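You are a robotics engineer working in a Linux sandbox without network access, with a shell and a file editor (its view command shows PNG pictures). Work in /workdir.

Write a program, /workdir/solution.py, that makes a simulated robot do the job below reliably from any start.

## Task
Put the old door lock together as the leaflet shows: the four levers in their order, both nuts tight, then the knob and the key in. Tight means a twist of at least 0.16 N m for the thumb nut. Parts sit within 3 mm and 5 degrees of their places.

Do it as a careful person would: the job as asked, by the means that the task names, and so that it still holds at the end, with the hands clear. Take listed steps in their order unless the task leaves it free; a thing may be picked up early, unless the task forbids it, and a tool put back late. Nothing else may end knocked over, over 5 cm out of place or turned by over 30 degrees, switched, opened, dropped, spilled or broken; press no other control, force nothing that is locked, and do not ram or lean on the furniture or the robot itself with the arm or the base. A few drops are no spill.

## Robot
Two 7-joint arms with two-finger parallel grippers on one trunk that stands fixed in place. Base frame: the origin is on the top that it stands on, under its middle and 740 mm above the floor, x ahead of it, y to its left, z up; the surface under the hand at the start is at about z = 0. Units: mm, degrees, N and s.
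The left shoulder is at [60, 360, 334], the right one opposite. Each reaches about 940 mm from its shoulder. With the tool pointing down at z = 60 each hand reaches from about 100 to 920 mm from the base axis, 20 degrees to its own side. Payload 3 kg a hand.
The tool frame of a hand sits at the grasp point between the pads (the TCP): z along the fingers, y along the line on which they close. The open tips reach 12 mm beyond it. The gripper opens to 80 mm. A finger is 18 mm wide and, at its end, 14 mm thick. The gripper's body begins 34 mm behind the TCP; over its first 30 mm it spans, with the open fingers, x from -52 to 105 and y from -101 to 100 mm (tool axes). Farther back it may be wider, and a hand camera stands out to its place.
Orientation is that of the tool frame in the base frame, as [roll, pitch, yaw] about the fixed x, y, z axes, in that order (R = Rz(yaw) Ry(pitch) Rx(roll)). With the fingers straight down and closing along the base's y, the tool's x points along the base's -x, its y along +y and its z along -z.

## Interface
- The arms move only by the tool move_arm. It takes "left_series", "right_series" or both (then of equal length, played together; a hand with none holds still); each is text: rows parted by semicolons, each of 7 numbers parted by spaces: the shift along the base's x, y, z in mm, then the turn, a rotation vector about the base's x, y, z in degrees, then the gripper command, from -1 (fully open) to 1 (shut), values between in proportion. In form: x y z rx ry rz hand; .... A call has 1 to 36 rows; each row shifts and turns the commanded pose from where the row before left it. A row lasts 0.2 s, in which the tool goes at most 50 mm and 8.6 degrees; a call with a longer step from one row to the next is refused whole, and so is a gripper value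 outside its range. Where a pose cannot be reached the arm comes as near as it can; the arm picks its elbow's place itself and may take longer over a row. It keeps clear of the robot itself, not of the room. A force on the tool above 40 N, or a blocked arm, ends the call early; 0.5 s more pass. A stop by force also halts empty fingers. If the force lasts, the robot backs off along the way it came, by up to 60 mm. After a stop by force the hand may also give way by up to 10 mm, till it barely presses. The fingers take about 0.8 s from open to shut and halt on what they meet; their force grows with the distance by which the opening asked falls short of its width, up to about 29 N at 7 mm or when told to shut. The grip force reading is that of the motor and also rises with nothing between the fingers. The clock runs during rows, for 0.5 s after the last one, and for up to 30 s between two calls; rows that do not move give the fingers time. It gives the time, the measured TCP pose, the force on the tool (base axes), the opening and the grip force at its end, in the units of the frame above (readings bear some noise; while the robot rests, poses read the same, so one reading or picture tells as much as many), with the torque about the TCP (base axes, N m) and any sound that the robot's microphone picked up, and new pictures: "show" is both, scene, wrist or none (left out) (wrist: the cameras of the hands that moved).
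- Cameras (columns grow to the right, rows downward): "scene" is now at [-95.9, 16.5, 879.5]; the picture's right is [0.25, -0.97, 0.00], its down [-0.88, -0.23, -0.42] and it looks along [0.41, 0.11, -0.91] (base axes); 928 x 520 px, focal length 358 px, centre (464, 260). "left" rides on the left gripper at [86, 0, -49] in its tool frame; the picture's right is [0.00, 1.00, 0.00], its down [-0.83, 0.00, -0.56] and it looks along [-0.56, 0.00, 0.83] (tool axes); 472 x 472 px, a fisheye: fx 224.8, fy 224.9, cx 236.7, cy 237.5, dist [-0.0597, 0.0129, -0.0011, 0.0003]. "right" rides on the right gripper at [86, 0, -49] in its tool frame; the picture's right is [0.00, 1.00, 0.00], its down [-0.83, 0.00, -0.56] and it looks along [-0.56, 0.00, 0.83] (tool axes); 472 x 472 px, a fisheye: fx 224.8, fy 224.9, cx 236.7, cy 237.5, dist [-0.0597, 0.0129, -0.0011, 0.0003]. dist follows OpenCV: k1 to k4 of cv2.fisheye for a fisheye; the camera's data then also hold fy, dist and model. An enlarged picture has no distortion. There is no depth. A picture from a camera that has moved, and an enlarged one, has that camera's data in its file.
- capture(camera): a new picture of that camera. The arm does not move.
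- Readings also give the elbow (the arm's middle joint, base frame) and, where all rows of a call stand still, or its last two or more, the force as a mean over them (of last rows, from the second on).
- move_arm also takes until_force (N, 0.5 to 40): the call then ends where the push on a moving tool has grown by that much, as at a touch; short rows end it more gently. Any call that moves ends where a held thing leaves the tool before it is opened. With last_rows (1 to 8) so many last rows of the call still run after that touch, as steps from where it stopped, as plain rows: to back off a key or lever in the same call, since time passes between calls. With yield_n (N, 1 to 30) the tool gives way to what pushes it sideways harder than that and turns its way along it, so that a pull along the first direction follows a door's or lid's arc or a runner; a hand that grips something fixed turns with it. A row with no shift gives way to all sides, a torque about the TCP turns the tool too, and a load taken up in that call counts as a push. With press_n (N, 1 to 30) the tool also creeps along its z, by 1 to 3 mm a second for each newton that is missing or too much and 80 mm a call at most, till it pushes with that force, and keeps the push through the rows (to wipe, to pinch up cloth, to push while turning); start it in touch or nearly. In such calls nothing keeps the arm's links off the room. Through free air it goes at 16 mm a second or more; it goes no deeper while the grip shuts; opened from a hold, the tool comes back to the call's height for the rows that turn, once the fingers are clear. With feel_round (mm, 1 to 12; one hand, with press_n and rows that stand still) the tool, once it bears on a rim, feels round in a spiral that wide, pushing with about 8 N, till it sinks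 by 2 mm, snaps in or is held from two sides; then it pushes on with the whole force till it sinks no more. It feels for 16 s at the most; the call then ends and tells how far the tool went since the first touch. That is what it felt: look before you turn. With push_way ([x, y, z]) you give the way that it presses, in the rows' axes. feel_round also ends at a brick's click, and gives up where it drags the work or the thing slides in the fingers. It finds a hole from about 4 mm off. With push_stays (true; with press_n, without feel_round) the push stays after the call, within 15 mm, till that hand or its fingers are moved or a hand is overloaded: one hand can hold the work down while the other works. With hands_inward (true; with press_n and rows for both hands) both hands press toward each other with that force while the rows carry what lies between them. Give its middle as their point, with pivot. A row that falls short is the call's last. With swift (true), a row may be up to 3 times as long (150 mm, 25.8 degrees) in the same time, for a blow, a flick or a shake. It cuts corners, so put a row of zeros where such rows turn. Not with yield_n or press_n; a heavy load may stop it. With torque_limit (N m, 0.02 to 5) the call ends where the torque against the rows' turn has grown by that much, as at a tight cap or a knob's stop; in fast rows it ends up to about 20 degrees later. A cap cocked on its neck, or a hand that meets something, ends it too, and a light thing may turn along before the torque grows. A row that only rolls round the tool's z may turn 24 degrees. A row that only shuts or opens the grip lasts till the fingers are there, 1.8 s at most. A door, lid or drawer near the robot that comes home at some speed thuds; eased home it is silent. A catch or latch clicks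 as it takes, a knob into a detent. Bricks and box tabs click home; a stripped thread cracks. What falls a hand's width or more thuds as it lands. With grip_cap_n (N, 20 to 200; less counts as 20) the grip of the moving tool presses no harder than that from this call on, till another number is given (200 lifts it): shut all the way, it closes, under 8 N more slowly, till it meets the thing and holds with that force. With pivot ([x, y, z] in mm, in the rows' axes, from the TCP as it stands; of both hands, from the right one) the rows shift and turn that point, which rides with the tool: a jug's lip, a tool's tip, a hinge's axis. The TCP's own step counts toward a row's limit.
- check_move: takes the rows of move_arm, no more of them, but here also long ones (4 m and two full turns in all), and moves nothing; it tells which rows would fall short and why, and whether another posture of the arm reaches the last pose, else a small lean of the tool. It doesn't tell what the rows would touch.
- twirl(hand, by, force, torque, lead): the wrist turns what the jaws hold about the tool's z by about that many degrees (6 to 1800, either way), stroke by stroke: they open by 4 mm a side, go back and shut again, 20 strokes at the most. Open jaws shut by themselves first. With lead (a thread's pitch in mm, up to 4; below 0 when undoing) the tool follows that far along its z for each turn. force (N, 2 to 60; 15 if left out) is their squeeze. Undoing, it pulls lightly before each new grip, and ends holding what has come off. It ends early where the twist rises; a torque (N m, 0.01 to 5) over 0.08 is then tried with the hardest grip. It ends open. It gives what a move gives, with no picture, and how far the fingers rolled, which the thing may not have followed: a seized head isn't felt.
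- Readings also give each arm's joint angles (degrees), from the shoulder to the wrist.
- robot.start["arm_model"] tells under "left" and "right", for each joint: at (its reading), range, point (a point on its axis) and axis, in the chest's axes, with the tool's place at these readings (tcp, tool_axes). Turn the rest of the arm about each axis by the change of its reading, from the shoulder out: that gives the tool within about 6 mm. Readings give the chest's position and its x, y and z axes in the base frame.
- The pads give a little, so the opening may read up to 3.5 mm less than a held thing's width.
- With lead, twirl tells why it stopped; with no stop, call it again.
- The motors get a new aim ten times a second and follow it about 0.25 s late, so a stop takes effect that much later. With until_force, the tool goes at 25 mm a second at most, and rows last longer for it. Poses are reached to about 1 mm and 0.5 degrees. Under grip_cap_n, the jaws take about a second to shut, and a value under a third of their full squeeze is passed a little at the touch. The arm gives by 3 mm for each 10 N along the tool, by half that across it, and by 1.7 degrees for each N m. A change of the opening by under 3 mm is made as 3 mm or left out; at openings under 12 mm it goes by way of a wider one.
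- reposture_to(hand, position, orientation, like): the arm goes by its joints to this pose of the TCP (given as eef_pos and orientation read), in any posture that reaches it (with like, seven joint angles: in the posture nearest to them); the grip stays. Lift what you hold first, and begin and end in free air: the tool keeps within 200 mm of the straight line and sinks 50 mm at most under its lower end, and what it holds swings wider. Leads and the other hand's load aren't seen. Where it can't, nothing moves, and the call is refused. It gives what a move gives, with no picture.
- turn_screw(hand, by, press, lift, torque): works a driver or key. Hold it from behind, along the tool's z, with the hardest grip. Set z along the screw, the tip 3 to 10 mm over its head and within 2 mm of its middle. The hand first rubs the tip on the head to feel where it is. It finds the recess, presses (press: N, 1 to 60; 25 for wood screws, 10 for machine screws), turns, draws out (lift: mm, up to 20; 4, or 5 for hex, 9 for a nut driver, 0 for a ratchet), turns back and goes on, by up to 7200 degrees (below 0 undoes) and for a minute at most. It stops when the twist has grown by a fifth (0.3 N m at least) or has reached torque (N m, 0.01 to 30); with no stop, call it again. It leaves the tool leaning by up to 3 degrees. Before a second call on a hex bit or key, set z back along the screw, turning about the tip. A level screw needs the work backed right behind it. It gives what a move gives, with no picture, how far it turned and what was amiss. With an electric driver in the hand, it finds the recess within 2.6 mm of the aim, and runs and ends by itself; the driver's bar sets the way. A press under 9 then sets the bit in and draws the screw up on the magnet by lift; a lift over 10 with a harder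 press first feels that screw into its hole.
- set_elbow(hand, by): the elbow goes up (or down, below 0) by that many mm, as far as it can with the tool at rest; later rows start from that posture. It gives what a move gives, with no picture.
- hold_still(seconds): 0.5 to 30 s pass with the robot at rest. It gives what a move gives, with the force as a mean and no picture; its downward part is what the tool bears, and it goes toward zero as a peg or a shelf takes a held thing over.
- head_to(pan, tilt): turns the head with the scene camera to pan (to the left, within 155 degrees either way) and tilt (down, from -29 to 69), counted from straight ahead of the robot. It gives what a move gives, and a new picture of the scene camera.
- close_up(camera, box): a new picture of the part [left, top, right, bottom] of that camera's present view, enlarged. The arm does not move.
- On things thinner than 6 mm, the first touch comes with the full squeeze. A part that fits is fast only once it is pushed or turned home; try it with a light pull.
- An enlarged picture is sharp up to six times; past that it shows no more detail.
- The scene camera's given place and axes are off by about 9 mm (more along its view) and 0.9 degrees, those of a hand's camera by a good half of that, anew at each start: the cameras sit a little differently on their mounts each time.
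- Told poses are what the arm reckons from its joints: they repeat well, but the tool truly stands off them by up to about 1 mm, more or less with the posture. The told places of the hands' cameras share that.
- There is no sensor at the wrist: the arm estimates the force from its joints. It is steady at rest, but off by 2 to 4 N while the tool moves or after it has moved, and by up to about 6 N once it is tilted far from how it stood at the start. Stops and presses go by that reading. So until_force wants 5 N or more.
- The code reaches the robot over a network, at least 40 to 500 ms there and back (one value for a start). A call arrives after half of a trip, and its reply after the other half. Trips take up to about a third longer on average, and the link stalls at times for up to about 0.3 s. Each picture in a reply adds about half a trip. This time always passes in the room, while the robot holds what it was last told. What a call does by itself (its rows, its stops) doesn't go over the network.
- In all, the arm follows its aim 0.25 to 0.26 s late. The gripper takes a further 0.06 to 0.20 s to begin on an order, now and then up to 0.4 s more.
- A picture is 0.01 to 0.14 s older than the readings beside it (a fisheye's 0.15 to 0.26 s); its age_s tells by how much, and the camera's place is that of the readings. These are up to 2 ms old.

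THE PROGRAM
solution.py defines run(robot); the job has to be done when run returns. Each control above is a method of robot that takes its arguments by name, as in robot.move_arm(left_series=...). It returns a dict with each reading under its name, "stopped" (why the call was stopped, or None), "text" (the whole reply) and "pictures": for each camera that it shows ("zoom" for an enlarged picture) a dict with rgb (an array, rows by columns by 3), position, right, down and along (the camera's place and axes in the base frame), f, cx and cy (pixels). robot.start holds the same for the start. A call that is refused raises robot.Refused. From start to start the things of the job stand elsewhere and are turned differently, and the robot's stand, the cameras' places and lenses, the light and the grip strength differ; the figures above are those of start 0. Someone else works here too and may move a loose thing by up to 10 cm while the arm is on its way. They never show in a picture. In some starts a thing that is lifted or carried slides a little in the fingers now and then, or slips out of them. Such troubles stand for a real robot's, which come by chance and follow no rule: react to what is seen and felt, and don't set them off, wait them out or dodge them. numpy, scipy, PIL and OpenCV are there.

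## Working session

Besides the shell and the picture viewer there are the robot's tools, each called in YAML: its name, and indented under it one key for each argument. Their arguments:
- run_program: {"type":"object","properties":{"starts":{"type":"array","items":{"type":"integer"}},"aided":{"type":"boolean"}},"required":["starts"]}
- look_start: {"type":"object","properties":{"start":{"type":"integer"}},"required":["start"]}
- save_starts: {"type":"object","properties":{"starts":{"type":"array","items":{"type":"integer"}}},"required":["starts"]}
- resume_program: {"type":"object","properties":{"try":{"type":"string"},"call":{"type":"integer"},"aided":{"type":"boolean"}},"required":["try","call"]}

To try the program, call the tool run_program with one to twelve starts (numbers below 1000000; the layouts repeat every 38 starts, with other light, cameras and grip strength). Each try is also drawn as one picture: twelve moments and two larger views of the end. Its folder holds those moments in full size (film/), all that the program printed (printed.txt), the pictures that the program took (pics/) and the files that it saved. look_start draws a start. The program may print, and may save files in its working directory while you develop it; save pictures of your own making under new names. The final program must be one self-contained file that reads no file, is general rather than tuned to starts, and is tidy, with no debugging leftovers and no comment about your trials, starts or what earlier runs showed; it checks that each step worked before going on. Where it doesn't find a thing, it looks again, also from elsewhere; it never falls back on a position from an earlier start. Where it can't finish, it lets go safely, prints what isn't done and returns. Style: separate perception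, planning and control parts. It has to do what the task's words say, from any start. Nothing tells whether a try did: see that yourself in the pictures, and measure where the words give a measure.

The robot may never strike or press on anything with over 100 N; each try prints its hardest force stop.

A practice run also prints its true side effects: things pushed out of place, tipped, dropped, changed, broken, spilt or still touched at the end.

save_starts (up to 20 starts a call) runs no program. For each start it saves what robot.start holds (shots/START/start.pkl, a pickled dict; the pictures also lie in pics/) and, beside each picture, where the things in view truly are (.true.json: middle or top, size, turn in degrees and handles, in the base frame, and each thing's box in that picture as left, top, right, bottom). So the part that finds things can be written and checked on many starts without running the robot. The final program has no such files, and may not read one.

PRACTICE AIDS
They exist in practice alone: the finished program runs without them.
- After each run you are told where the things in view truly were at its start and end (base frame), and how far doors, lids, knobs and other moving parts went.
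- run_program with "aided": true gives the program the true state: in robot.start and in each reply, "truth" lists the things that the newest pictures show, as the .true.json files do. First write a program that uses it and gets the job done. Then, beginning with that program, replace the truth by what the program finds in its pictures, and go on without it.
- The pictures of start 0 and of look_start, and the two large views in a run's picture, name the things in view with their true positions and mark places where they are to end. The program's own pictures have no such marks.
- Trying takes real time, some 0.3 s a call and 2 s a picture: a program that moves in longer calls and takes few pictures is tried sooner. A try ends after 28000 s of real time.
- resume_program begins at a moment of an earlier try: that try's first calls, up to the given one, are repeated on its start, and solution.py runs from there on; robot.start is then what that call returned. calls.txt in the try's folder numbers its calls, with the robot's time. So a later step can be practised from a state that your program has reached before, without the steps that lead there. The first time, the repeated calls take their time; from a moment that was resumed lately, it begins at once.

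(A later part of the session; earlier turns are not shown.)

```bash
cd /workdir && cat src/e_plan.py
```

```text
# ---------------------------------------------------------------------------------------------
# Planning
# ---------------------------------------------------------------------------------------------

class Arm:
    """An arm's joints: where they bring the tool, and which angles bring it to a pose."""
    BALL_RADII = np.array([85, 75, 75, 75, 72, 72, 60, 62, 80, 58])
    LEEWAY = np.array([12, 12, 12, 6, 12, 12, 15])

    def __init__(self, model, chest):
        self.zero = np.array(model['at'], float)
        self.low, self.high = (np.array(model['range'], float) + [3, -3]).T
        self.points = carry(chest, np.array(model['point'], float))
        self.axes = unit(np.array(model['axis'], float)) @ chest[:3, :3].T
        self.tool = chest @ posed(model['tcp'], model['tool_axes'])
        self.shoulder = self.points[1]

    def chain(self, postures):
        """For each posture: the tool's pose, a point on each joint's axis, and the axes."""
        angles = np.radians(np.atleast_2d(postures) - self.zero)[..., None, None]
        turn, offset = np.eye(3), np.zeros((len(angles), 3))
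        points, axes = [], []
        for joint, (point, axis) in enumerate(zip(self.points, self.axes)):
            points.append(turn @ point + offset)
            axes.append(turn @ axis + 0 * offset)
            cross = np.cross(np.eye(3), axis)
            turn = turn @ (np.eye(3) + np.sin(angles[:, joint]) * cross
                           + (1 - np.cos(angles[:, joint])) * (cross @ cross))
            offset = points[-1] - turn @ point
        moved = np.tile(np.eye(4), (len(angles), 1, 1))
        moved[:, :3, :3], moved[:, :3, 3] = turn, offset
        return moved @ self.tool, np.stack(points, 1), np.stack(axes, 1)

    def balls(self, postures):
        """The middles of balls that cover the arm from the elbow to the gripper."""
        tools, points, axes = self.chain(postures)
        elbow, wrist = points[:, 3], points[:, 4]
        forearm = [elbow + share * (wrist - elbow) for share in (0, 0.25, 0.5, 0.75)]
        sides = [wrist + 45 * axes[:, 5], wrist - 45 * axes[:, 5]]
        return np.stack(forearm + sides + [carry(tools, -back * Z) for back in (255, 207, 150, 105)], 1)

    def solve(self, goals, postures, rounds=30):
        """Postures near the given ones that reach the goals, and which of them do."""
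        postures = np.clip(np.broadcast_to(postures, (len(goals), 7)), self.low, self.high)
        misses, active = np.full(len(goals), np.inf), np.arange(len(goals))
        for _ in range(rounds):
            if not len(active):
                break
            tools, points, axes = self.chain(postures[active])
            turns = Rotation.from_matrix(goals[active, :3, :3] @ tools[:, :3, :3].transpose(0, 2, 1)).as_rotvec()
            errors = np.hstack([(goals[active, :3, 3] - tools[:, :3, 3]) / 300, turns])
            misses[active] = 300 * norm(errors)
            rates = np.concatenate([np.cross(axes, tools[:, None, :3, 3] - points) / 300, axes], 2)
            wanted = (rates @ errors[..., None])[..., 0]
            free = np.where(wanted > 0, postures[active] < self.high, postures[active] > self.low)
            rates *= np.where(free, 1, 0.1)[..., None]
            weights = np.linalg.solve(rates.transpose(0, 2, 1) @ rates + 1e-3 * np.eye(6), errors[..., None])
            steps = np.degrees(rates @ weights)[..., 0]
            steps *= 25 / np.maximum(np.abs(steps).max(1, keepdims=True), 25)
            postures[active] = np.clip(postures[active] + steps, self.low, self.high)
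            active = active[misses[active] > 0.1]
        return postures, misses < 0.5

    def first_guess(self, goals, swivel):
        """Rough elbow-up postures for the goals, with the elbow swung aside by an angle."""
        wrists = carry(goals, -207 * Z) - self.shoulder
        far = np.clip((norm(wrists[:, :2]) - 300) / 450, 0, 1)[:, None]
        postures = (1 - far) * [0, -12, 0, 160, 0, 25, 0] + far * [0, 55, 0, 70, 0, 55, 0]
        postures[:, 0] = np.sign(self.axes[0, 2]) * np.degrees(np.arctan2(wrists[:, 1], wrists[:, 0])) - swivel
        postures[:, 2] = swivel
        tools, _, axes = self.chain(postures)
        relative = inverse(tools) @ goals
        twist = np.degrees(np.arctan2(relative[:, 1, 0] - relative[:, 0, 1], relative[:, 0, 0] + relative[:, 1, 1]))
        middle = (self.low[6] + self.high[6]) / 2
        postures[:, 6] = (twist * np.sign(np.sum(axes[:, 6] * tools[:, :3, 2], 1)) - middle + 180) % 360 - 180 + middle
        return postures

    def strain(self, postures):
        """How awkward postures are: near the joints' ends, twisted, or with the wrist straight."""
        leeway = np.minimum(postures - self.low, self.high - postures)
        return (soft_step(leeway, self.LEEWAY, 0).sum(1) * 1.5 + soft_step(postures[:, 5], 16, 4) * 1.5
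                + soft_step(postures[:, 3], 55, 20) * 2 + (np.abs(postures[:, 2]) + np.abs(postures[:, 4])) / 100)


class Room:
    """What one arm has to keep clear of: the table and what surrounds it, some things and the other arm."""

    def __init__(self, table, things, other_arm):
        self.points = np.concatenate([carry(thing.pose, thing.shape.cloud) for thing in things])
        self.tree = cKDTree(self.points)
        self.table, self.other_arm = table, other_arm

    def bounds(self, points):
        """How far points stay off the wall behind the table, and off whatever may stand beside the table."""
        (_, wall, right, left), (x, y, z) = self.table, np.moveaxis(points, -1, 0)
        return np.minimum(wall - x, np.maximum(np.minimum(y - right, left - y) + 250, z - 300))

    def margin(self, points, radii=0.0):
        """How far points, or balls, stay off everything; the least along the last axis."""
        middles, sizes = self.other_arm
        free = np.minimum(self.tree.query(points, distance_upper_bound=np.max(radii) + 40)[0], points[..., 2])
        free = np.minimum(free, self.bounds(points))
        for middle, size in zip(middles, sizes):
            free = np.minimum(free, norm(points - middle) - size)
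        return (free - radii).min(-1)

    def gripper_margin(self, tools, openings, stroke):
        margins = np.zeros(len(tools))
        for some in np.array_split(np.arange(len(tools)), len(tools) // 24 + 1) if len(tools) else ():
            middle = tools[some, :3, 3].mean(0)
            distances = norm(self.points - middle) - norm(tools[some, :3, 3] - middle).max()
            lowest = carry(tools[some], lattice((-52, 107), (-101, 101), (-34,)))[..., 2].min()
            near = (distances < 55 + openings[some].max() / 2) | ((distances < 190) & (self.points[:, 2] > lowest - 10))
            margins[some] = gripper_clearance(tools[some], openings[some], self.points[near], stroke)
        return margins


# A hand holding a thing: the tool's pose in the thing's frame, the thing's pose, and the hold before.
Hold = namedtuple('Hold', 'hand grip width cost pose posture before', defaults=(None, None, None))
# Where a held thing goes next: to its 'seat', to the 'table' or into the other 'hand' (which takes it by `then`).
Plan = namedtuple('Plan', 'where hold then', defaults=(None,))

STANDOFF, OVERHANG = 65.0, 5.0
TABLE_SPARE, SEAT_SPARE = 4.0, 1.8
# The robot keeps a gripper this far from the axes of its arms' feet, from this height up.
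FOOT_KEEP_OUT, FOOT_LEVEL = 109.0, 22.0
GRIPPER_OUTLINE = np.concatenate([GRIPPER_BULK, across_gripper(lattice((-9, 9), (FINGER_TIP, -8)), 54, 5)])


def other_hand(hand):
    return HANDS[1 - HANDS.index(hand)]


def is_shallow(thing, hold):
    """Whether only the very tips of the fingers would hold the thing."""
    points = carry(inverse(hold.grip), thing.shape.cloud)
    return gripper_height(thing.pose @ hold.grip, hold.width) > carry(thing.pose @ hold.grip, points[
        np.abs(points[:, 0]) < 9])[:, 2].max() - 2.6


def cheapest(holds, count):
    return sorted(holds, key=lambda hold: hold.cost)[:count]


class Planner:
    def __init__(self, body, scene):
        self.body, self.scene, self.arms = body, scene, body.arms
        self.parks = {hand: self.station(hand, 300, 560, 570) for hand in HANDS}
        self.failures = {hand: [] for hand in HANDS}

    @contextlib.contextmanager
    def attempt(self, hand, tool):
        """Makes a tool pose, and those like it, less welcome if something goes wrong there."""
        try:
            yield
        except Trouble:
            self.failures[hand].append(tool)
            raise

    def station(self, hand, x, aside, z):
        """A tool pose and posture high over the table, from which the camera looks down at it."""
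        arm, side = self.arms[hand], np.sign(self.arms[hand].shoulder[1])
        tool = yaw(np.clip(side * (aside - 360) / 12, -15, 15)) @ pitch(198)
        tool[:3, 3] = [x, side * aside, z] - tool[:3, :3] @ self.body.cameras[hand].mount[:3, 3]
        return tool, arm.solve(tool[None], arm.first_guess(tool[None], 0))[0][0]

    def room(self, hand, without=None, as_it_stands=False):
        """The room of one arm. The other one counts as parked, unless it holds something."""
        other = other_hand(hand)
        posture = self.body.posture(other) if as_it_stands or other in self.body.loads else self.parks[other][1]
        gripper = carry(self.arms[other].chain(posture)[0][0], [(0, -60, -70), (0, 60, -70), (70, 0, -65), (0, 0, -15)])
        balls = (np.concatenate([self.arms[other].balls(posture)[0], gripper]), [*Arm.BALL_RADII, 50, 50, 42, 30])
        return Room(self.scene.table, self.scene.others(without), balls)

    def stances(self, hand, tools, room, shifts=()):
        """For each tool pose a posture that is clear of the room and can shift the tool so; and its cost."""
        arm = self.arms[hand]
        postures, costs = np.zeros((len(tools), 7)), np.full(len(tools), np.inf)
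        within = norm(carry(tools, -207 * Z) - arm.shoulder) < 810
        for swivel in (0, 40, -40, 80, -80):
            open_ = np.flatnonzero(within & (costs > 2.5))
            if not len(open_):
                break
            found, reached = arm.solve(tools[open_], arm.first_guess(tools[open_], swivel))
            open_, found = open_[reached], found[reached]
            cost = self._stance_costs(arm, found, room)
            for by in shifts:
                goals = tools[open_]
                goals[:, :3, 3] += np.broadcast_to(by, (len(tools), 3))[open_]
                shifted, reached = arm.solve(goals, found)
                reached &= np.abs(shifted - found).max(1, initial=0) < 35
                cost = np.where(reached, np.maximum(cost, self._stance_costs(arm, shifted, room)), np.inf)
            better = cost < costs[open_]
            postures[open_[better]], costs[open_[better]] = found[better], cost[better]
        for tool in self.failures[hand]:
            costs += 6 * ((norm(tools[:, :3, 3] - tool[:3, 3]) < 90) & (turn_between(tools, tool) < 25))
        return postures, costs + 5 * soft_step(tools[:, 1, 3] * np.sign(arm.shoulder[1]), -120, -400)

    def _stance_costs(self, arm, postures, room):
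        if not len(postures):
            return np.zeros(0)
        margins = room.margin(arm.balls(postures), Arm.BALL_RADII)
        outline = carry(arm.chain(postures)[0], GRIPPER_OUTLINE)
        margins = np.minimum(margins, room.bounds(outline).min(1) - 10)
        for other in self.arms.values():
            beside = (outline[..., 2] > FOOT_LEVEL) & (outline[..., 2] < other.shoulder[2])
            off_foot = norm((outline - other.shoulder)[..., :2]) - FOOT_KEEP_OUT
            margins = np.minimum(margins, np.where(beside, off_foot, np.inf).min(1))
        return np.where(margins > 0, arm.strain(postures) + 2 * soft_step(margins, 30, 0), np.inf)

    def holds(self, thing, poses, offers, spare, keep=400, least=0.4, slant=62, lift=STANDOFF):
        """For each pose of a thing, the offered holds that are possible there and can lift it, the cheapest first."""
        results = [[] for _ in poses]
        for hand in HANDS:
            mine = [offer for offer in offers if offer.hand == hand]
            if not mine or not len(poses):
                continue
            room = self.room(hand, thing)
            tools = poses[:, None] @ np.array([offer.grip for offer in mine])
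            openings = np.array([offer.width + 2 * spare for offer in mine])
            slants = 180 - lean(tools)
            costs = np.array([offer.cost for offer in mine]) + slants / 15
            costs[(slants > slant) | (gripper_height(tools, openings) < least - 0.1)] = np.inf
            costs[np.argsort(np.argsort(costs, 1), 1) >= keep] = np.inf
            where, which = np.nonzero(np.isfinite(costs))
            margins = room.gripper_margin(tools[where, which], openings[which], spare + 1.5)
            where, which, margins = where[margins > least], which[margins > least], margins[margins > least]
            tools = tools[where, which]
            postures, strains = self.stances(hand, tools, room, (lift * Z, -STANDOFF * tools[:, :3, 2]))
            costs = costs[where, which] + strains + soft_step(margins, 4, 0) + self._blindness(hand, tools, room)
            for k in np.flatnonzero(np.isfinite(costs)):
                offer = mine[which[k]]
                results[where[k]].append(Hold(hand, offer.grip, offer.width, costs[k], poses[where[k]],
                                              postures[k], offer))
        return [cheapest(holds, keep) for holds in results]

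    def _blindness(self, hand, tools, room):
        """A cost for tool poses from which something blocks the camera's sight of what is below the fingers."""
        eye = self.body.cameras[hand].mount[:3, 3]
        sight = carry(tools, eye + np.linspace(0.2, 0.7, 10)[:, None] * (45 * Z - eye))
        return 2.0 * ((room.tree.query(sight, distance_upper_bound=6)[0] < 6) & (sight[..., 2] > 52)).any(-1)

    @staticmethod
    def offers(thing, odd=False):
        return [Hold(hand, *grip) for hand in HANDS for grip in (thing.kind.odd_grips if odd else thing.kind.grips)]

    def takes(self, thing):
        """The holds by which a lying thing can be taken, and the room that they leave beside it."""
        for odd, spare in itertools.product((False, True), (TABLE_SPARE, SEAT_SPARE)):
            holds = self.holds(thing, thing.pose[None], self.offers(thing, odd), spare, 4000,
                               lift=2 if odd else STANDOFF)[0]
            if holds:
                return holds[:400], spare
        return [], 0

    def way_up(self, hand, height):
        """The shift that lifts a hand by a height: straight up if it can, or else back along its fingers."""
        tool, held = self.body.tool(hand), self.body.loads.get(hand, (None,))[0]
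        ways = np.array([(1 - share) * height * Z - share * STANDOFF * tool[:3, 2] for share in (0, 0.5, 1)])
        tools = np.array([shift(*way) @ tool for way in ways])
        postures, reached = self.arms[hand].solve(tools, self.body.posture(hand))
        clear = reached & np.isfinite(self._stance_costs(self.arms[hand], postures, self.room(hand, held)))
        return ways[clear.argmax()]

    def table_poses(self, thing, rests, count=5):
        """Poses on a few free places of the table."""
        taken = np.concatenate([carry(other.pose, other.shape.cloud) for other in self.scene.others(thing)]
                               + [self.scene.cluttered])
        places = lattice(np.arange(150, 600, 20), np.arange(-560, 561, 20))
        low, high = np.reshape(self.scene.table, (2, 2)).T
        places = places[np.minimum(places - low, high - places).min(1) > thing.shape.radius + 70]
        free = cKDTree(taken[taken[:, 2] < 150, :2]).query(places)[0] - thing.shape.radius
        costs = norm((places - [400, 0]) * [1, 0.7]) / 100 + 4 * soft_step(free, 70, 10) + np.where(free < 10, np.inf, 0)
        poses = []
        for _ in range(count):
            best = costs.argmin()
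            if np.isfinite(costs[best]):
                poses += [shift(*places[best]) @ yaw(angle) @ shift(*-carry(rest, thing.shape.middle)[:2]) @ rest
                          for rest in rests for angle in range(0, 360, 30)]
            costs[norm(places - places[best]) < 110] = np.inf
        return np.array(poses)

    def plan(self, thing, takes, seats=None, slant=50, least=0.4):
        """Where to bring a thing that is taken by one of the holds: to one of its seats if that can be
        done at once, otherwise to where it can be gripped anew. With no seats it is only laid aside."""
        kind, fitting = thing.kind, []
        if seats is not None:
            direct = sum(self.holds(thing, seats, takes, SEAT_SPARE, 60, least, slant), [])
            if direct:
                return Plan('seat', cheapest(direct, 1)[0])
            fitting = sum(self.holds(thing, seats, self.offers(thing), SEAT_SPARE, 60, slant=slant), [])
        upright = self.table_poses(thing, kind.lies[:1])
        downs = self.holds(thing, shift(z=OVERHANG) @ upright, takes, TABLE_SPARE, 5, least)
        ups = self.holds(thing, upright, fitting, TABLE_SPARE, 5) if fitting else downs
        both = [(down[0].cost + up[0].cost, down[0]) for down, up in zip(downs, ups) if down and up]
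        if both:
            return Plan('table', min(both, key=lambda pair: pair[0])[1])
        if fitting:
            onward = [hold._replace(cost=hold.cost + 4) for holds in self.holds(
                thing, upright[::2], self.offers(thing), TABLE_SPARE, 6) for hold in holds]
            plan = self.handover(thing, takes, fitting + onward)
            if plan:
                return plan
        lying = shift(z=OVERHANG) @ self.table_poses(thing, kind.lies, 3)
        anyhow = sum(self.holds(thing, lying, takes, TABLE_SPARE, 3, least), [])
        if not anyhow:
            raise Trouble(f'there is no way to bring the {thing.name} anywhere')
        return Plan('table', cheapest(anyhow, 1)[0])

    def handover(self, thing, takes, wanted):
        """A pose in the air at which the other hand can take the thing over by a wanted hold."""
        wanted = {(hold.hand, hold.grip.tobytes()): hold for hold in cheapest(wanted, len(wanted))[::-1]}.values()
        pairs = sorted(((give, take) for give in cheapest(takes, 60) for take in wanted if give.hand != take.hand),
                       key=lambda pair: pair[0].cost + pair[1].cost)
        apart = (pair for pair in pairs if self._grippers_apart(*pair))
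        turns = Rotation.random(150, random_state=0).as_matrix()
        poses = np.tile(shift(340, 0, 300), (len(turns), 1, 1))
        poses[:, :3, :3] = turns
        poses = poses @ shift(*-thing.shape.middle)
        for give, take in itertools.islice(apart, 8):
            giving, costs = self.stances(give.hand, poses @ give.grip, self.room(give.hand, thing),
                                         [-STANDOFF * (poses @ give.grip)[:, :3, 2]])
            taking, more = self.stances(take.hand, poses @ take.grip, self.room(take.hand, thing),
                                        [-STANDOFF * (poses @ take.grip)[:, :3, 2]])
            for k in np.argsort(costs + more)[:10]:
                balls = self.arms[give.hand].balls(giving[k])[0], self.arms[take.hand].balls(taking[k])[0]
                gaps = norm(balls[0][:, None] - balls[1]) - Arm.BALL_RADII[:, None] - Arm.BALL_RADII
                if np.isfinite(costs[k] + more[k]) and gaps.min() > 15:
                    return Plan('hand', Hold(give.hand, give.grip, give.width, costs[k], poses[k], giving[k], give),
                                take._replace(pose=poses[k], posture=taking[k]))
        return None

    @staticmethod
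    def _grippers_apart(first, second):
        for one, two in ((first, second), (second, first)):
            points = gripper_points(two.width + 4 * TABLE_SPARE)
            if gripper_clearance(one.grip, one.width + 4 * TABLE_SPARE, carry(two.grip, points)) < 12:
                return False
        return True

    def viewpoint(self, target, distance, earlier, slant, hands=HANDS, turned=False, along=None):
        """A hand, tool pose and posture whose camera sees a point from another side than the earlier views;
        if asked, with the hand turned otherwise, too, or looking about along a line."""
        best = None
        for hand in hands:
            mount, room = self.body.cameras[hand].mount, self.room(hand)
            tools = np.array([yaw(turn) @ pitch(180 + tilt) for turn in range(0, 360, 30)
                              for tilt in (58, 46, 34, 17, 0, -15) for _ in range(3)])
            aims = np.array([roll(up)[:3, 2] for up in (0, 17, 34)] * (len(tools) // 3))
            sights = np.einsum('nij,nj->ni', (tools @ mount)[:, :3, :3], aims)
            tools[:, :3, 3] = target - distance * sights - tools[:, :3, :3] @ mount[:3, 3]
            rays = target - np.linspace(70, distance - 20, 14)[:, None] * sights[:, None]
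            swept = carry(tools, gripper_points(FULL_OPENING))
            usable = (room.margin(rays) > 12) & (room.margin(swept) > 25) & (swept[..., 2].min(1) > self.scene.ceiling)
            tools, sights, aims = tools[usable], sights[usable], aims[usable]
            postures, costs = self.stances(hand, tools, room)
            costs += np.abs(np.degrees(np.arccos(np.clip(-sights[:, 2], -1, 1))) - slant) / 15 + 3 * (1 - aims[:, 2])
            costs += norm((postures - self.body.posture(hand)) * [1, 1, 1, 1, 1, 1, 0.5]) / 80
            if along is not None:
                costs += np.where(np.abs(sights @ along) > 0.5, 6 * (1 - np.abs(sights @ along)), np.inf)
            for view in earlier:
                costs += 6 * soft_step(norm(sights - unit(target - view.eye)), 0.6, 0)
                if turned and view.camera.hand == hand:
                    costs += 8 * soft_step(turn_between(tools, view.tool), 90, 0)
            if len(costs) and np.isfinite(costs.min()) and (best is None or costs.min() < best[0]):
                best = costs.min(), hand, tools[costs.argmin()], postures[costs.argmin()]
        if best is None:
            raise NoWay('no camera can be brought to look there')
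        return best[1:]

    def _leeway(self, hand):
        """A function of postures: how far the hand with its load and the arm stay off everything, and how high."""
        held, grip = self.body.loads.get(hand, (None, None))
        arm, room = self.arms[hand], self.room(hand, held, as_it_stands=True)
        points = gripper_points(self.body.opening(hand))
        if held:
            points = np.concatenate([points, carry(inverse(grip), thinned(held.shape.points, 80))])

        def leeway(postures):
            swept = carry(arm.chain(postures)[0], points)
            return np.column_stack([room.margin(swept), room.margin(arm.balls(postures), Arm.BALL_RADII),
                                    swept[..., 2].min(1)])
        return leeway

    def lookouts_past(self, hold):
        """Tool poses from which the camera sees past a wide thing in the hand to the place that it is brought to."""
        tool = hold.pose @ hold.grip
        ahead = unit(tool[:3, 0] * [1, 1, 0])
        edge = carry(inverse(hold.grip), self.body.loads[hold.hand][0].shape.corners)[:, 0].max()
        tools = np.array([shift(*(up * Z - (edge + more) * ahead)) @ tool for more, up in ((5, 100), (-10, 140), (-40, 170))])
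        postures, reached = self.arms[hold.hand].solve(tools, hold.posture)
        return tools[reached & np.all(self._leeway(hold.hand)(postures)[:, :2] > [12, 2], 1)]

    def route(self, hand, goal):
        """Postures that lead an arm, and what it holds, clear of everything to the goal posture."""
        arm, leeway, start = self.arms[hand], self._leeway(hand), self.body.posture(hand)
        ends, at_ends = arm.chain([start, goal])[0], leeway([start, goal])
        if np.any(at_ends[1] < [2, -2, 0]):
            raise NoWay(f'the {hand} arm would not be clear of everything there')

        def is_clear(first, second):
            """Only near the two ends may the way be as tight as it is at them."""
            postures = np.linspace(first, second, int(np.abs(second - first).max() / 1.5) + 2)[1:]
            tools = arm.chain(postures)[0][:, None]
            away = norm(tools[..., :3, 3] - ends[:, :3, 3]) + turn_between(tools, ends)
            needed = (at_ends - [2, 2, 6] + away[..., None] * [0.08, 0.04, 0.15]).min(1)
            return np.all(leeway(postures) >= np.minimum(needed, [25, 15, self.scene.ceiling]))

        stops = [start, goal, *self._stops(arm, start, goal)]
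        queue, done = [(0.0, [0])], set()
        while queue:
            length, path = heapq.heappop(queue)
            if path[-1] in done or (len(path) > 1 and not is_clear(stops[path[-2]], stops[path[-1]])):
                continue
            if path[-1] == 1:
                return [posture for a, b in zip(path, path[1:]) for posture in self._swings(arm, stops[a], stops[b])]
            done.add(path[-1])
            for k in set(range(len(stops))) - done:
                heapq.heappush(queue, (length + 30 + norm(stops[k] - stops[path[-1]]), path + [k]))
        raise NoWay(f'the {hand} arm has no clear way')

    def _swings(self, arm, start, end):
        """Parts a move of the joints into swings in which the tool keeps near a straight line."""
        way = arm.chain(np.linspace(start, end, 9))[0][:, :3, 3]
        if (np.abs(end - start).max() < 120 and norm(way - np.linspace(way[0], way[-1], 9)).max() < 120
                and way[:, 2].min() > way[[0, -1], 2].min() - 30):
            return [end]
        return self._swings(arm, start, (start + end) / 2) + self._swings(arm, (start + end) / 2, end)

    @staticmethod
    def _stops(arm, start, goal):
        """Postures for a detour: above both ends, and drawn in and up at several bearings."""
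        stops = []
        for end in (start, goal):
            tool = arm.chain(end)[0][0]
            ways = [50 * Z, 120 * Z, 220 * Z, (-90, 0, 60), (90, 0, 90), (0, 90, 70), (0, -90, 70), -90 * tool[:3, 2]]
            postures, reached = arm.solve(np.array([shift(*way) @ tool for way in ways]), end)
            stops += list(postures[reached])
        for share, wrist in itertools.product((0, 0.5, 1), (start[6], goal[6])):
            bearing = (1 - share) * (start[0] + start[2]) + share * (goal[0] + goal[2])
            stops += [np.array([bearing, lean_, 0, bend, 0, 180 + lean_ - bend, wrist])
                      for lean_, bend in ((-15, 130), (-8, 150))]
        return stops
```

```bash
cd /workdir && cat src/c_parts.py src/f_ctl.py
```

```text
FINGER_TIP = 12.0
FULL_OPENING = 80.0


def across_gripper(profile, half_width, count=2):
    """Points on a piece of the gripper whose outline, seen along the line of closing, is a profile of (x, z)."""
    return np.array([(x, y, z) for x, z in profile for y in np.linspace(-half_width, half_width, count)])


BODY_PROFILE = [(side * x, z) for side in (1, -1) for x, z in ((22, -34), (27, -46), (31, -100))]
BUMP_PROFILE = (-52, -46), (-52, -81), (-26, -46), (-26, -81)
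CAMERA_PROFILE = (92, -50), (107, -69), (87, -83), (28, -97), (26, -86), (74, -62)
GRIPPER_BULK = np.concatenate([across_gripper(BODY_PROFILE, 101, 9), across_gripper(BUMP_PROFILE, 18, 3),
                               across_gripper(CAMERA_PROFILE, 21, 3)])
SHUT_PADS = Shape([block(-7.6, 9.8, -6.9, 6.9, -6.5, 8.4, 'black'), block(9.8, 10.2, -8.2, 8.2, -6.5, 8.4, 'black')],
                  spacing=0.8)


@functools.lru_cache(maxsize=None)
def gripper_shape(opening):
    """The gripper in its tool frame, without its camera."""
    solids = [Solid(across_gripper(BODY_PROFILE, 101), 'white'), Solid(across_gripper(BUMP_PROFILE, 18), 'black')]
    for side in (1, -1):
        inner, outer, root = side * (opening / 2 + np.array([0.3, 15, 27]))
        solids.append(block(-9.3, 9.3, inner, outer, -6.5, FINGER_TIP, 'black'))
        solids.append(Solid(np.concatenate([raised(rectangle(-9.3, 9.3, inner, outer), -6.5),
                                            raised(rectangle(-11, 11, inner, root), -24),
                                            raised(rectangle(-11, 11, inner, root), -34)]), 'white'))
    return Shape(solids, spacing=12)


def gripper_points(opening):
    """Points all over the gripper and its camera."""
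    return np.concatenate([thinned(gripper_shape(round(opening)).points, 130), GRIPPER_BULK])


def gripper_clearance(tools, openings, points, stroke=0.0):
    """How near the gripper comes to the points at each tool pose, on its straight way there,
    and while each finger closes by a stroke."""
    x, y, z = np.moveaxis(carry(inverse(tools), points).astype(np.float32), -1, 0)
    beside = np.abs(y) - np.asarray(openings, np.float32)[..., None] / 2
    flare = np.clip(-6.5 - z, 0, 18)
    fingers = np.maximum.reduce([np.abs(x) - 9.3 - 0.1 * flare, -beside - stroke,
                                 beside - 14.7 - 0.65 * flare, z - FINGER_TIP])
    body = np.maximum.reduce([np.abs(x) - 24 + np.clip(z + 34, -70, 0) / 10, np.abs(y) - 101, z + 34])
    bump = np.maximum.reduce([np.abs(x + 26) - 26, np.abs(y) - 18, z + 46])
    camera = np.maximum.reduce([np.abs(x - 66) - 41, np.abs(y) - 21, z + 50,
                                0.785 * x + 0.62 * z - 41.2, 0.872 * z - 0.489 * x + 88.6])
    return np.minimum(fingers, np.minimum.reduce([body, bump, camera]) - 3).min(-1, initial=50)


def gripper_height(tools, openings):
    """How high the gripper's lowest point is, at each tool pose."""
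    up = tools[..., 2, :3]
    fingers = up[..., 2] * FINGER_TIP - 9 * np.abs(up[..., 0]) - np.abs(up[..., 1]) * (openings / 2 + 14.7)
    return tools[..., 2, 3] + np.minimum(fingers, (up @ GRIPPER_BULK.T).min(-1) - 3)


# A place where a thing can be gripped: the pads close along `across` on a point, which lies an inset from
# their tips. It may slide by up to a vector; a round one can be gripped from every `turn` degrees.
Site = namedtuple('Site', 'point across width insets cost slide turn', defaults=(0.0, (0, 0, 0), 180))


def pinch(site, turn, tilt, aside, inset):
    """The tool pose on a site, turned round it, tilted about the line of closing, and off the pads' middle."""
    along = -Z if abs(site.across[2]) < 0.5 else Y
    frame = shift(*site.point)
    frame[:3, :3] = np.column_stack([np.cross(site.across, along), site.across, along])
    return frame @ yaw(turn) @ pitch(tilt) @ shift(aside, 0, inset - FINGER_TIP)


def plain_pinches(site):
    """Grips (tool pose, width, cost) in even steps all round a site."""
    for turn, tilt in itertools.product(range(0, 360, site.turn), range(0, 360, 15)):
        for rank, inset in enumerate(site.insets):
            aside = 6 * np.clip(((tilt + 45) % 90 - 45) / 25, -1, 1) * (inset < 3)
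            yield pinch(site, turn, tilt, aside, inset), site.width, site.cost + rank / 2 + abs(aside) / 12


def odd_pinches(site, count):
    """Grips between those steps and nearer to the rim of the pads, for things in tight places."""
    for turn, tilt, aside, inset, slide in np.random.default_rng(0).random((count, 5)):
        turn = 360 * turn if site.turn < 180 else 180 * round(turn)
        aside, inset = 13 * aside - 6.5, min(*site.insets, 2) + inset * (max(site.insets) + 1)
        by = (2 * slide - 1) * np.array(site.slide)
        yield (shift(*by) @ pinch(site, turn, 360 * tilt, aside, inset), site.width,
               site.cost + norm(by) / 20 + 2 * soft_step(min(9 - abs(aside), inset), 5, 1))


def resting(shape, down):
    """The pose in which a shape lies on the plane z = 0, on the side that faces most nearly `down`."""
    normals = ConvexHull(shape.corners).equations[:, :3]
    normal = normals[np.argmax(normals @ down)]
    axis = np.cross(normal, -Z)
    return grounded(shape, spin((unit(axis) if norm(axis) > 1e-6 else X)
                                * np.degrees(np.arccos(np.clip(-normal[2], -1, 1)))))


def grounded(shape, pose):
    return shift(z=-carry(pose, shape.corners)[:, 2].min()) @ pose


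class Kind:
    """A kind of thing: its shape, the poses that leave it the same (twins), the ways in which it can
    lie (rests, the usual one first; lies, those that need no holder), its usual height and its sites."""

    def __init__(self, shape, twins=(), sides=(), leans=(), height=0.0, sites=(), topples=False):
        self.shape, self.height, self.sites, self.loose = shape, height, sites, bool(sites)
        self.twins = np.array([np.eye(4), *twins])
        self.period = 360 // int(np.sum(lean(self.twins) < 1))
        self.rests = [grounded(shape, np.eye(4))] + [resting(shape, down) for down in sides]
        self.lies = self.rests[1:] if topples else self.rests
        self.leans = [grounded(shape, pitch(angle)) for angle in leans]
        self.slack = (5, 5, 5, 12, 12, 10) if self.loose else (10, 10, 1, 0.3, 0.3, 5)

    def grips(self):
        return self._fitting(grip for site in self.sites for grip in plain_pinches(site))

    def odd_grips(self):
        return self._fitting(grip for site in self.sites for grip in odd_pinches(site, 9000 // len(self.sites)))

    def _fitting(self, grips):
        points = thinned(self.shape.cloud, 1500)
        return [(tool, width, cost) for tool, width, cost in grips if gripper_clearance(tool, width + 3, points) > 0.5]

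    def rested(self, pose, tolerance=2.0):
        """The pose made to lie flat on the table or at the usual height, if it all but does."""
        for rest, twin, height in itertools.product(self.rests, self.twins, (0, self.height)):
            flat = yaw(heading(pose @ inverse(rest @ twin))) @ shift(z=height) @ rest @ twin
            flat[:2, 3] += (carry(pose, self.shape.middle) - carry(flat, self.shape.middle))[:2]
            if norm(carry(flat, self.shape.corners) - carry(pose, self.shape.corners)).max() < tolerance:
                return flat
        return pose


class Thing:
    """A thing on the table or in a hand; its pose is None while it is not known."""

    def __init__(self, name, kind):
        self.name, self.kind, self.shape = name, kind, kind.shape
        self.pose, self.inspected = None, False

    @property
    def middle(self):
        return carry(self.pose, self.shape.middle)

    @property
    def corners(self):
        return carry(self.pose, self.shape.corners)


# The lock, in the frame of its case: z = 0 is the case's underside and the bolts shoot toward -x.
FLOOR, RIM, COVER_TOP, STUD_TOP = 4.0, 22.0, 25.0, 37.0
PIVOT, KEY_WAY, KNOB_WAY, STUDS = (0, -22), (-28, 5), (40, 0), ((-58, 5.5), (56, -34))
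LATCH_WAY = 28.1
BOLT_PLATE, LEVER_PLATE = 3.0, 2.5
JIG_HEIGHT = 12.0
THREAD_PITCH = 1.0


def pin(x, y, radius, z0, z1, material='steel'):
    return lathed(x, y, [(radius, z0), (radius, z1 - 1.1), (radius - 1.1, z1)], material, 16)


def case_kind():
    walls = [(-75, 75, -52.5, -49), (-75, 75, 49, 52.5), (71.5, 75, -49, 49),
             (-75, -71.5, -49, -36), (-75, -71.5, -8, 19), (-75, -71.5, 37, 49)]
    solids = [block(-75, 75, -52.5, 52.5, 0, FLOOR, 'iron')] + [block(*wall, 0, RIM, 'iron') for wall in walls]
    solids += [prism(circle(*KNOB_WAY, 12.2), FLOOR, 7.4, 'iron'), prism(circle(*KEY_WAY, 6.6), FLOOR, 9.3, 'brass'),
               pin(*PIVOT, 3, FLOOR, 21.4), pin(16, 20.9, 2.5, FLOOR, 15.1), pin(16, 35.3, 2.5, FLOOR, 15.1)]
    for x, y in STUDS:
        solids += [prism(circle(x, y, 4, 16), FLOOR, RIM, 'iron'), pin(x, y, 2.55, RIM, STUD_TOP)]
    holes = [(circle(*KNOB_WAY, 10), 7.4, 1), (circle(*KEY_WAY, 4.7), 9.3, 1)]
    return Kind(Shape(solids, holes), height=JIG_HEIGHT)


def jig_kind():
    solids = [block(-99.4, 99.4, -76.8, 76.8, -JIG_HEIGHT, 0, 'wood')]
    for side in (1, -1):
        solids.append(block(-50, 50, side * 53.8, side * 66.4, 0, 9, 'wood'))
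        solids += [block(end * 76, end * 89, side * 40.3, side * 66.3, 0, 9, 'wood') for end in (1, -1)]
    return Kind(Shape(solids, spacing=3))


def dead_bolt_kind():
    shape = Shape([block(-50, -14, -13, 13, 0, 11.3, 'brass'), block(-14, 50, -13, 13, 0, 2.9, 'brass'),
                   pin(2, 0, 2.5, 2.9, 16.3)], [(rectangle(33, 42.9, -3.5, 3.5), 2.9, 1),
                                                (rectangle(33, 42.9, -3.5, 3.5), 0, -1)], 1.5)
    sites = [Site((2, 0, 10.5), Y, 5, (6,)), Site((2, 0, 11), Y, 5, (5,), 2, turn=45),
             Site((-23, 0, 5.7), Y, 26, (4, 1.5), 0.2, (6, 0, 2)), Site((-40, 0, 5.7), Y, 26, (4, 1.5), 1, (7, 0, -2)),
             Site((-47.5, 0, 8.6), Y, 26, (2.2,), 3), Site((-32, 0, 7), X, 36, (4,), 2, (0, 9, 0)),
             Site((-26, 0, 5.65), Z, 11.3, (9,), 0.5, (9, 0, 0))]
    return Kind(shape, sides=(Y, -Y, Z), sites=sites, leans=(-20, -10, 10, 20))


def lever_kind(material, gate):
    half = [(-23.3, 3.3), (gate - 1.9, 3.3), (gate - 1.9, 5.7), (gate + 1.9, 5.7), (gate + 1.9, 3.3), (-10.6, 3.3)]
    window = [(x, -y) for x, y in half] + half[::-1]
    holes = [(outline, z, facing) for outline in (window, circle(19, 0, 3.45, 16))
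             for z, facing in ((LEVER_PLATE, 1), (0, -1))]
    shape = Shape([prism(rounded(-29, 29, -10, 10, 5.4), 0, LEVER_PLATE, material)], holes, 1.5)
    sites = [Site((x, 0, LEVER_PLATE / 2), Y, 20, insets, cost + abs(x - 3) / 10, (abs(x) / 1.5, 0, 0))
             for x in (0, 3, 6.5, -5, 13, -13) for insets, cost in (((4, 2.9), 0), ((0.6,), 5))]
    sites.append(Site((0, 0, LEVER_PLATE / 2), X, 58, (2.9, 0.6), 6))
    return Kind(shape, [shift(z=LEVER_PLATE) @ roll(180)], sites=sites, leans=(-15, 15), height=15)


def follower_kind():
    square = rectangle(-4.13, 4.13, -4.13, 4.13)
    shape = Shape([lathed(0, 0, [(9.05, 0), (9.05, 18.8), (7.55, 20.3)], 'brass', 32),
                   block(-3.1, 3.1, -21.9, 21.9, 4.9, 9.7, 'brass')], [(square, 20.3, 1), (square, 0, -1)], 1.2)
    sites = [Site((0, 0, 12), X, 18.1, (6.5,), 0, (0, 0, 4)), Site((0, 0, 15), X, 18.1, (3.5,), 0.7, turn=30),
             Site((0, 0, 10.15), Z, 20.3, (6.5,), 1)]
    return Kind(shape, [yaw(180)], (X, Z), sites=sites)


def latch_kind():
    head = [(-71.5, -8), (-38.6, -8), (-38.6, 7.7), (-59.4, 7.7)]
    shape = Shape([prism(np.array(head), 0, 11.7, 'brass'), block(-38.6, 71.5, -3.75, 3.75, 0, 7.6, 'steel'),
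                   block(64.3, 71.5, -15.7, -3.75, 0, 11.8, 'steel')], spacing=1.5)
    sites = [Site((x, 0, 3.8), across, 7.5, (2.5, 1), abs(x + 8) / 30, (9, 0, 0))
             for x in (-26, -12, 6, 18, 34, 50) for across in (Y, Z)]
    sites += [Site((-49, 0, 5.85), Y, 15.7, (4, 1.5), 1.5, (7, 0, 0)), Site((-50, 0, 5.85), Z, 11.7, (5,), 1.5),
              Site((67.9, -11, 7), X, 7.2, (4,), 4)]
    return Kind(shape, sides=(Y, -Y, Z), sites=sites, leans=(-9, 9))


def cover_kind():
    x, y = KEY_WAY
    keyhole = [*circle(x, y, 3.94, 12)[np.r_[8:12, 0:5]], (x - 3.3, y + 2.15), (x - 13.5, y + 2.15),
               (x - 13.5, y - 2.15), (x - 3.3, y - 2.15)]
    holes = [(circle(*KNOB_WAY, 9.6), 6.5, 1), (keyhole, 3, 1)] + [(circle(*at, 3.1, 12), 3, 1) for at in STUDS]
    shape = Shape([block(-75, 75, -52.5, 52.5, 0, 3, 'iron'), block(-6.8, 6.8, -28, 28, 3, 18, 'iron'),
                   lathed(*KNOB_WAY, [(18.6, 3), (18.6, 5.5), (17.6, 6.5)], 'brass', 32)], holes)
    return Kind(shape, sites=[Site((0, 0, 13), X, 13.6, (5, 2.5), 0, (0, 22, 0)), Site((0, 0, 13), Y, 56, (5, 2.5), 2)])


def nut_kind():
    holes = [(circle(0, 0, 2.85, 16), 15, 1), (circle(0, 0, 3.6, 16), 0, -1)]
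    shape = Shape([prism(circle(0, 0, 12.3, 32), 4, 15, 'brass'), prism(circle(0, 0, 7), 0, 4, 'brass')], holes, 1.2)
    return Kind(shape, [yaw(angle) for angle in range(30, 360, 30)], (X, Z),
                sites=[Site((0, 0, 9.5), X, 24.6, (4.3,), 0, (0, 0, 2.5), 30)])


SPINDLE = Shape([block(-3.7, 3.7, -3.7, 3.7, 0, 19, 'mirror')], spacing=0.6)


def knob_kind():
    angles = np.radians(np.arange(-75, 76, 15))
    head = np.column_stack([24.5 * np.cos(angles) ** 0.78,
                            52.05 + 12.7 * np.sign(angles) * np.abs(np.sin(angles)) ** 0.78])
    shape = Shape([*SPINDLE.solids,
                   lathed(0, 0, [(11.85, 19), (11.85, 22.2), (8.9, 27.7)], 'brass'),
                   prism(circle(0, 0, 8.9), 27.7, 45, 'brass'), lathed(0, 0, head, 'white', 32)], spacing=1.5)
    return Kind(shape, [yaw(90), yaw(180), yaw(270)], (unit(np.array([1, 0, -0.37])), Z),
                sites=[Site((0, 0, 52), X, 49, (8,), turn=15)])


KEY_IN_BLOCK = shift(48, 0, 5)


def key_kind():
    angles = np.linspace(0, 2 * np.pi, 15)[:, None]
    outward, sideways = circle(10.45, 0, 2.72, 6).T
    ring = np.stack([outward * np.cos(angles), sideways + 0 * angles, 62.5 + outward * np.sin(angles)], -1)
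    solids = [prism(circle(0, 0, 3.2, 16), 0, 51, 'mirror'), block(-12.5, -3, -1.3, 1.3, 5, 19.5, 'mirror')]
    solids += [Solid(ring[k:k + 2].reshape(-1, 3), 'mirror') for k in range(len(ring) - 1)]
    sites = [Site((0, 0, 62.5), Y, 4.7, (8, 4)), Site((0, 0, 62.5), X, 26, (6, 1.5), 3),
             Site((0, 0, 40), X, 6.4, (2.2,), 2)]
    return Kind(Shape(solids, spacing=1.2), sides=(Y, -Y), height=KEY_IN_BLOCK[2, 3], sites=sites, topples=True)


def socket_shape():
    """The follower's top, as it shows through the cover."""
    square = rectangle(-4.13, 4.13, -4.13, 4.13)
    return Shape([prism(circle(0, 0, 7.55), 20.2, 20.3, 'brass')], [(square, 20.3, 1)], 0.6)


def board_kind():
    rails = [block(-135, 135, y - 3, y + 3, 8, 15, 'wood') for y in (20, -20)]
    return Kind(Shape([block(-150, 150, -60, 60, 0, 8, 'wood')] + rails, spacing=3), [yaw(180)])


def key_block_kind():
    return Kind(Shape([block(-80, 80, -30, 30, 0, 25, 'wood'), prism(circle(-40, 0, 5.3, 16), 24, 25.25, 'hole')]))


LEAFLET_FACE = shift(y=-96) @ roll(np.degrees(np.arctan2(265, 96 + 38)))


def leaflet_kind():
    """The tent that the leaflet forms, with a margin."""
    outline = (-104, 0), (102, 0), (32, 270), (44, 270)
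    return Kind(Shape([Solid([(x, y, z) for x in (-218, 218) for y, z in outline], 'paper')], spacing=8))


def trunk_kind(shoulders):
    """The robot's own fixed parts: the feet of its arms and the mast of its head."""
    solids = [prism(circle(0, 0, 58), 0, 25, 'iron'),
              Solid(np.concatenate([raised(circle(0, 0, 34, 8), 0), raised(circle(-40, 0, 34, 8), 800)]), 'iron')]
    for x, y, z in shoulders:
        solids += [prism(np.concatenate([circle(x, y, 78), circle(x - 70, y, 85)]), 0, 140, 'white'),
                   prism(circle(x, y, 68), 140, z, 'white'),
                   lathed(x, y, [(70, z - 100), (120, z - 40), (120, z + 40), (70, z + 90)], 'white')]
    return Kind(Shape(solids, spacing=10))


# ---------------------------------------------------------------------------------------------
# Control
# ---------------------------------------------------------------------------------------------

class Slip(Trouble):
    def __init__(self, thing):
        super().__init__(f'the {thing.name} slipped out of the fingers')
        thing.inspected = False


class Body:
    """The robot: its readings, moves, grippers and hand cameras."""
    TOUCH = 6.0

    def __init__(self, robot):
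        self.robot, self.state = robot, robot.start
        chest = posed(self.state['chest position'], self.state['chest axes'])
        self.arms = {hand: Arm(self.state['arm_model'][hand], chest) for hand in HANDS}
        self.cameras = {hand: Camera(hand, self.state['pictures'][hand], self.tool(hand)) for hand in HANDS}
        self.commands = dict.fromkeys(HANDS, -1.0)
        self.loads, self.gaps = {}, {}

    def tool(self, hand):
        pose = shift(*self.state[f'{hand}_eef_pos'])
        pose[:3, :3] = Rotation.from_euler('xyz', self.state[f'{hand}_orientation'], degrees=True).as_matrix()
        return pose

    def posture(self, hand):
        return np.array(self.state[f'{hand}_joint angles'], float)

    def opening(self, hand):
        return float(self.state[f'{hand}_finger_gap'])

    def call(self, control, **arguments):
        """Calls one of the robot's controls and keeps its readings."""
        try:
            reply = getattr(self.robot, control)(**arguments)
        except self.robot.Refused as refusal:
            raise NoWay(f'{control} was refused: {refusal}') from None
        self.state = {**self.state, **reply}
        for hand, (thing, grip) in list(self.loads.items()):
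            thing.pose = self.tool(hand) @ inverse(grip)
            if self.opening(hand) < self.gaps[hand] - max(2.5, 0.25 * self.gaps[hand]):
                del self.loads[hand]
                raise Slip(thing)
        return reply

    def bear(self, hand, thing):
        """Notes that a thing, as it is now, rides with a hand."""
        self.loads[hand] = thing, inverse(thing.pose) @ self.tool(hand)
        self.gaps[hand] = self.opening(hand)

    def rows(self, hand, steps, **options):
        """Plays rows of shift and turn; tells why they were stopped, if they were."""
        text = ';'.join(' '.join(f'{value:.3f}' for value in (*step, self.commands[hand])) for step in steps)
        return self.call('move_arm', **{f'{hand}_series': text}, **options)['stopped']

    def glide(self, hand, goal, pace=30.0, **options):
        """Moves the tool straight to a pose, by `pace` mm a row; tells why it was stopped, if it was."""
        step = step_between(self.tool(hand), goal)
        count = int(np.clip(np.ceil(max(norm(step[:3]) / pace, norm(step[3:]) / 6)), 1, 36))
        return self.rows(hand, [step / count] * count, **options)

    def feel_to(self, hand, goal, pace=4.5, force=TOUCH):
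        """Moves slowly to a pose; tells whether something was touched on the way."""
        return bool(self.glide(hand, goal, pace, until_force=force))

    def feel_round(self, hand, width, force):
        """Searches in a spiral for the hole or pin that a held thing bears beside, and pushes it home."""
        self.rows(hand, [np.zeros(6)] * 3, press_n=force, feel_round=width, push_way=[0, 0, -1])

    def rise(self, hand, by):
        self.glide(hand, shift(z=by) @ self.tool(hand), 15)

    def settle(self, hand, goal, point, tolerance):
        """Corrects the tool till a point that rides with it is within the tolerance of where it should be."""
        for _ in range(6):
            tool = self.tool(hand)
            miss = carry(goal, point) - carry(tool, point)
            if norm(miss * [1, 1, 0.4]) < tolerance and turn_between(tool, goal) < 0.7:
                break
            if turn_between(tool, goal) >= 0.7:
                self.glide(hand, goal, 3)
            else:
                self.glide(hand, shift(*miss) @ tool, 3)

    def swing(self, hand, tool, posture):
        """Moves an arm by its joints; where the robot refuses that, the tool goes the same way in rows."""
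        try:
            stopped = self.call('reposture_to', hand=hand, position=tool[:3, 3].tolist(), orientation=angles_of(tool),
                                like=posture.tolist())['stopped']
        except NoWay:
            way = [self.tool(hand), *self.arms[hand].chain(np.linspace(self.posture(hand), posture, 31)[1:-1])[0], tool]
            stopped = self.rows(hand, [step_between(*pair) for pair in zip(way, way[1:])])
        if stopped or norm(self.tool(hand)[:3, 3] - tool[:3, 3]) > 8:
            raise NoWay(f'the {hand} arm did not get through')

    def set_opening(self, hand, opening):
        command = float(np.clip(1 - 2 * opening / FULL_OPENING, -1, 1))
        if command != self.commands[hand]:
            self.commands[hand] = command
            self.rows(hand, [np.zeros(6)])

    def twirl(self, hand, by, torque, lead):
        """Turns what is between the fingers; tells whether the twist rose to the torque. The fingers end open."""
        self.loads.pop(hand, None)
        stopped = self.call('twirl', hand=hand, by=by, torque=torque, lead=lead, force=25)['stopped']
        self.commands[hand] = 1 - 2 * self.opening(hand) / FULL_OPENING
        log('twirl', by, torque, stopped, self.state.get('fingers rolled'), self.tool(hand))  #dev
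        return 'torque' in (stopped or '')

    def look(self, hand, points, margin):
        """An enlarged picture of some points."""
        camera, tool = self.cameras[hand], self.tool(hand)
        reply = self.call('close_up', camera=hand, box=camera.box(tool, np.atleast_2d(points), margin))
        return View(reply['pictures']['zoom'], camera, tool, self.opening(hand))
```

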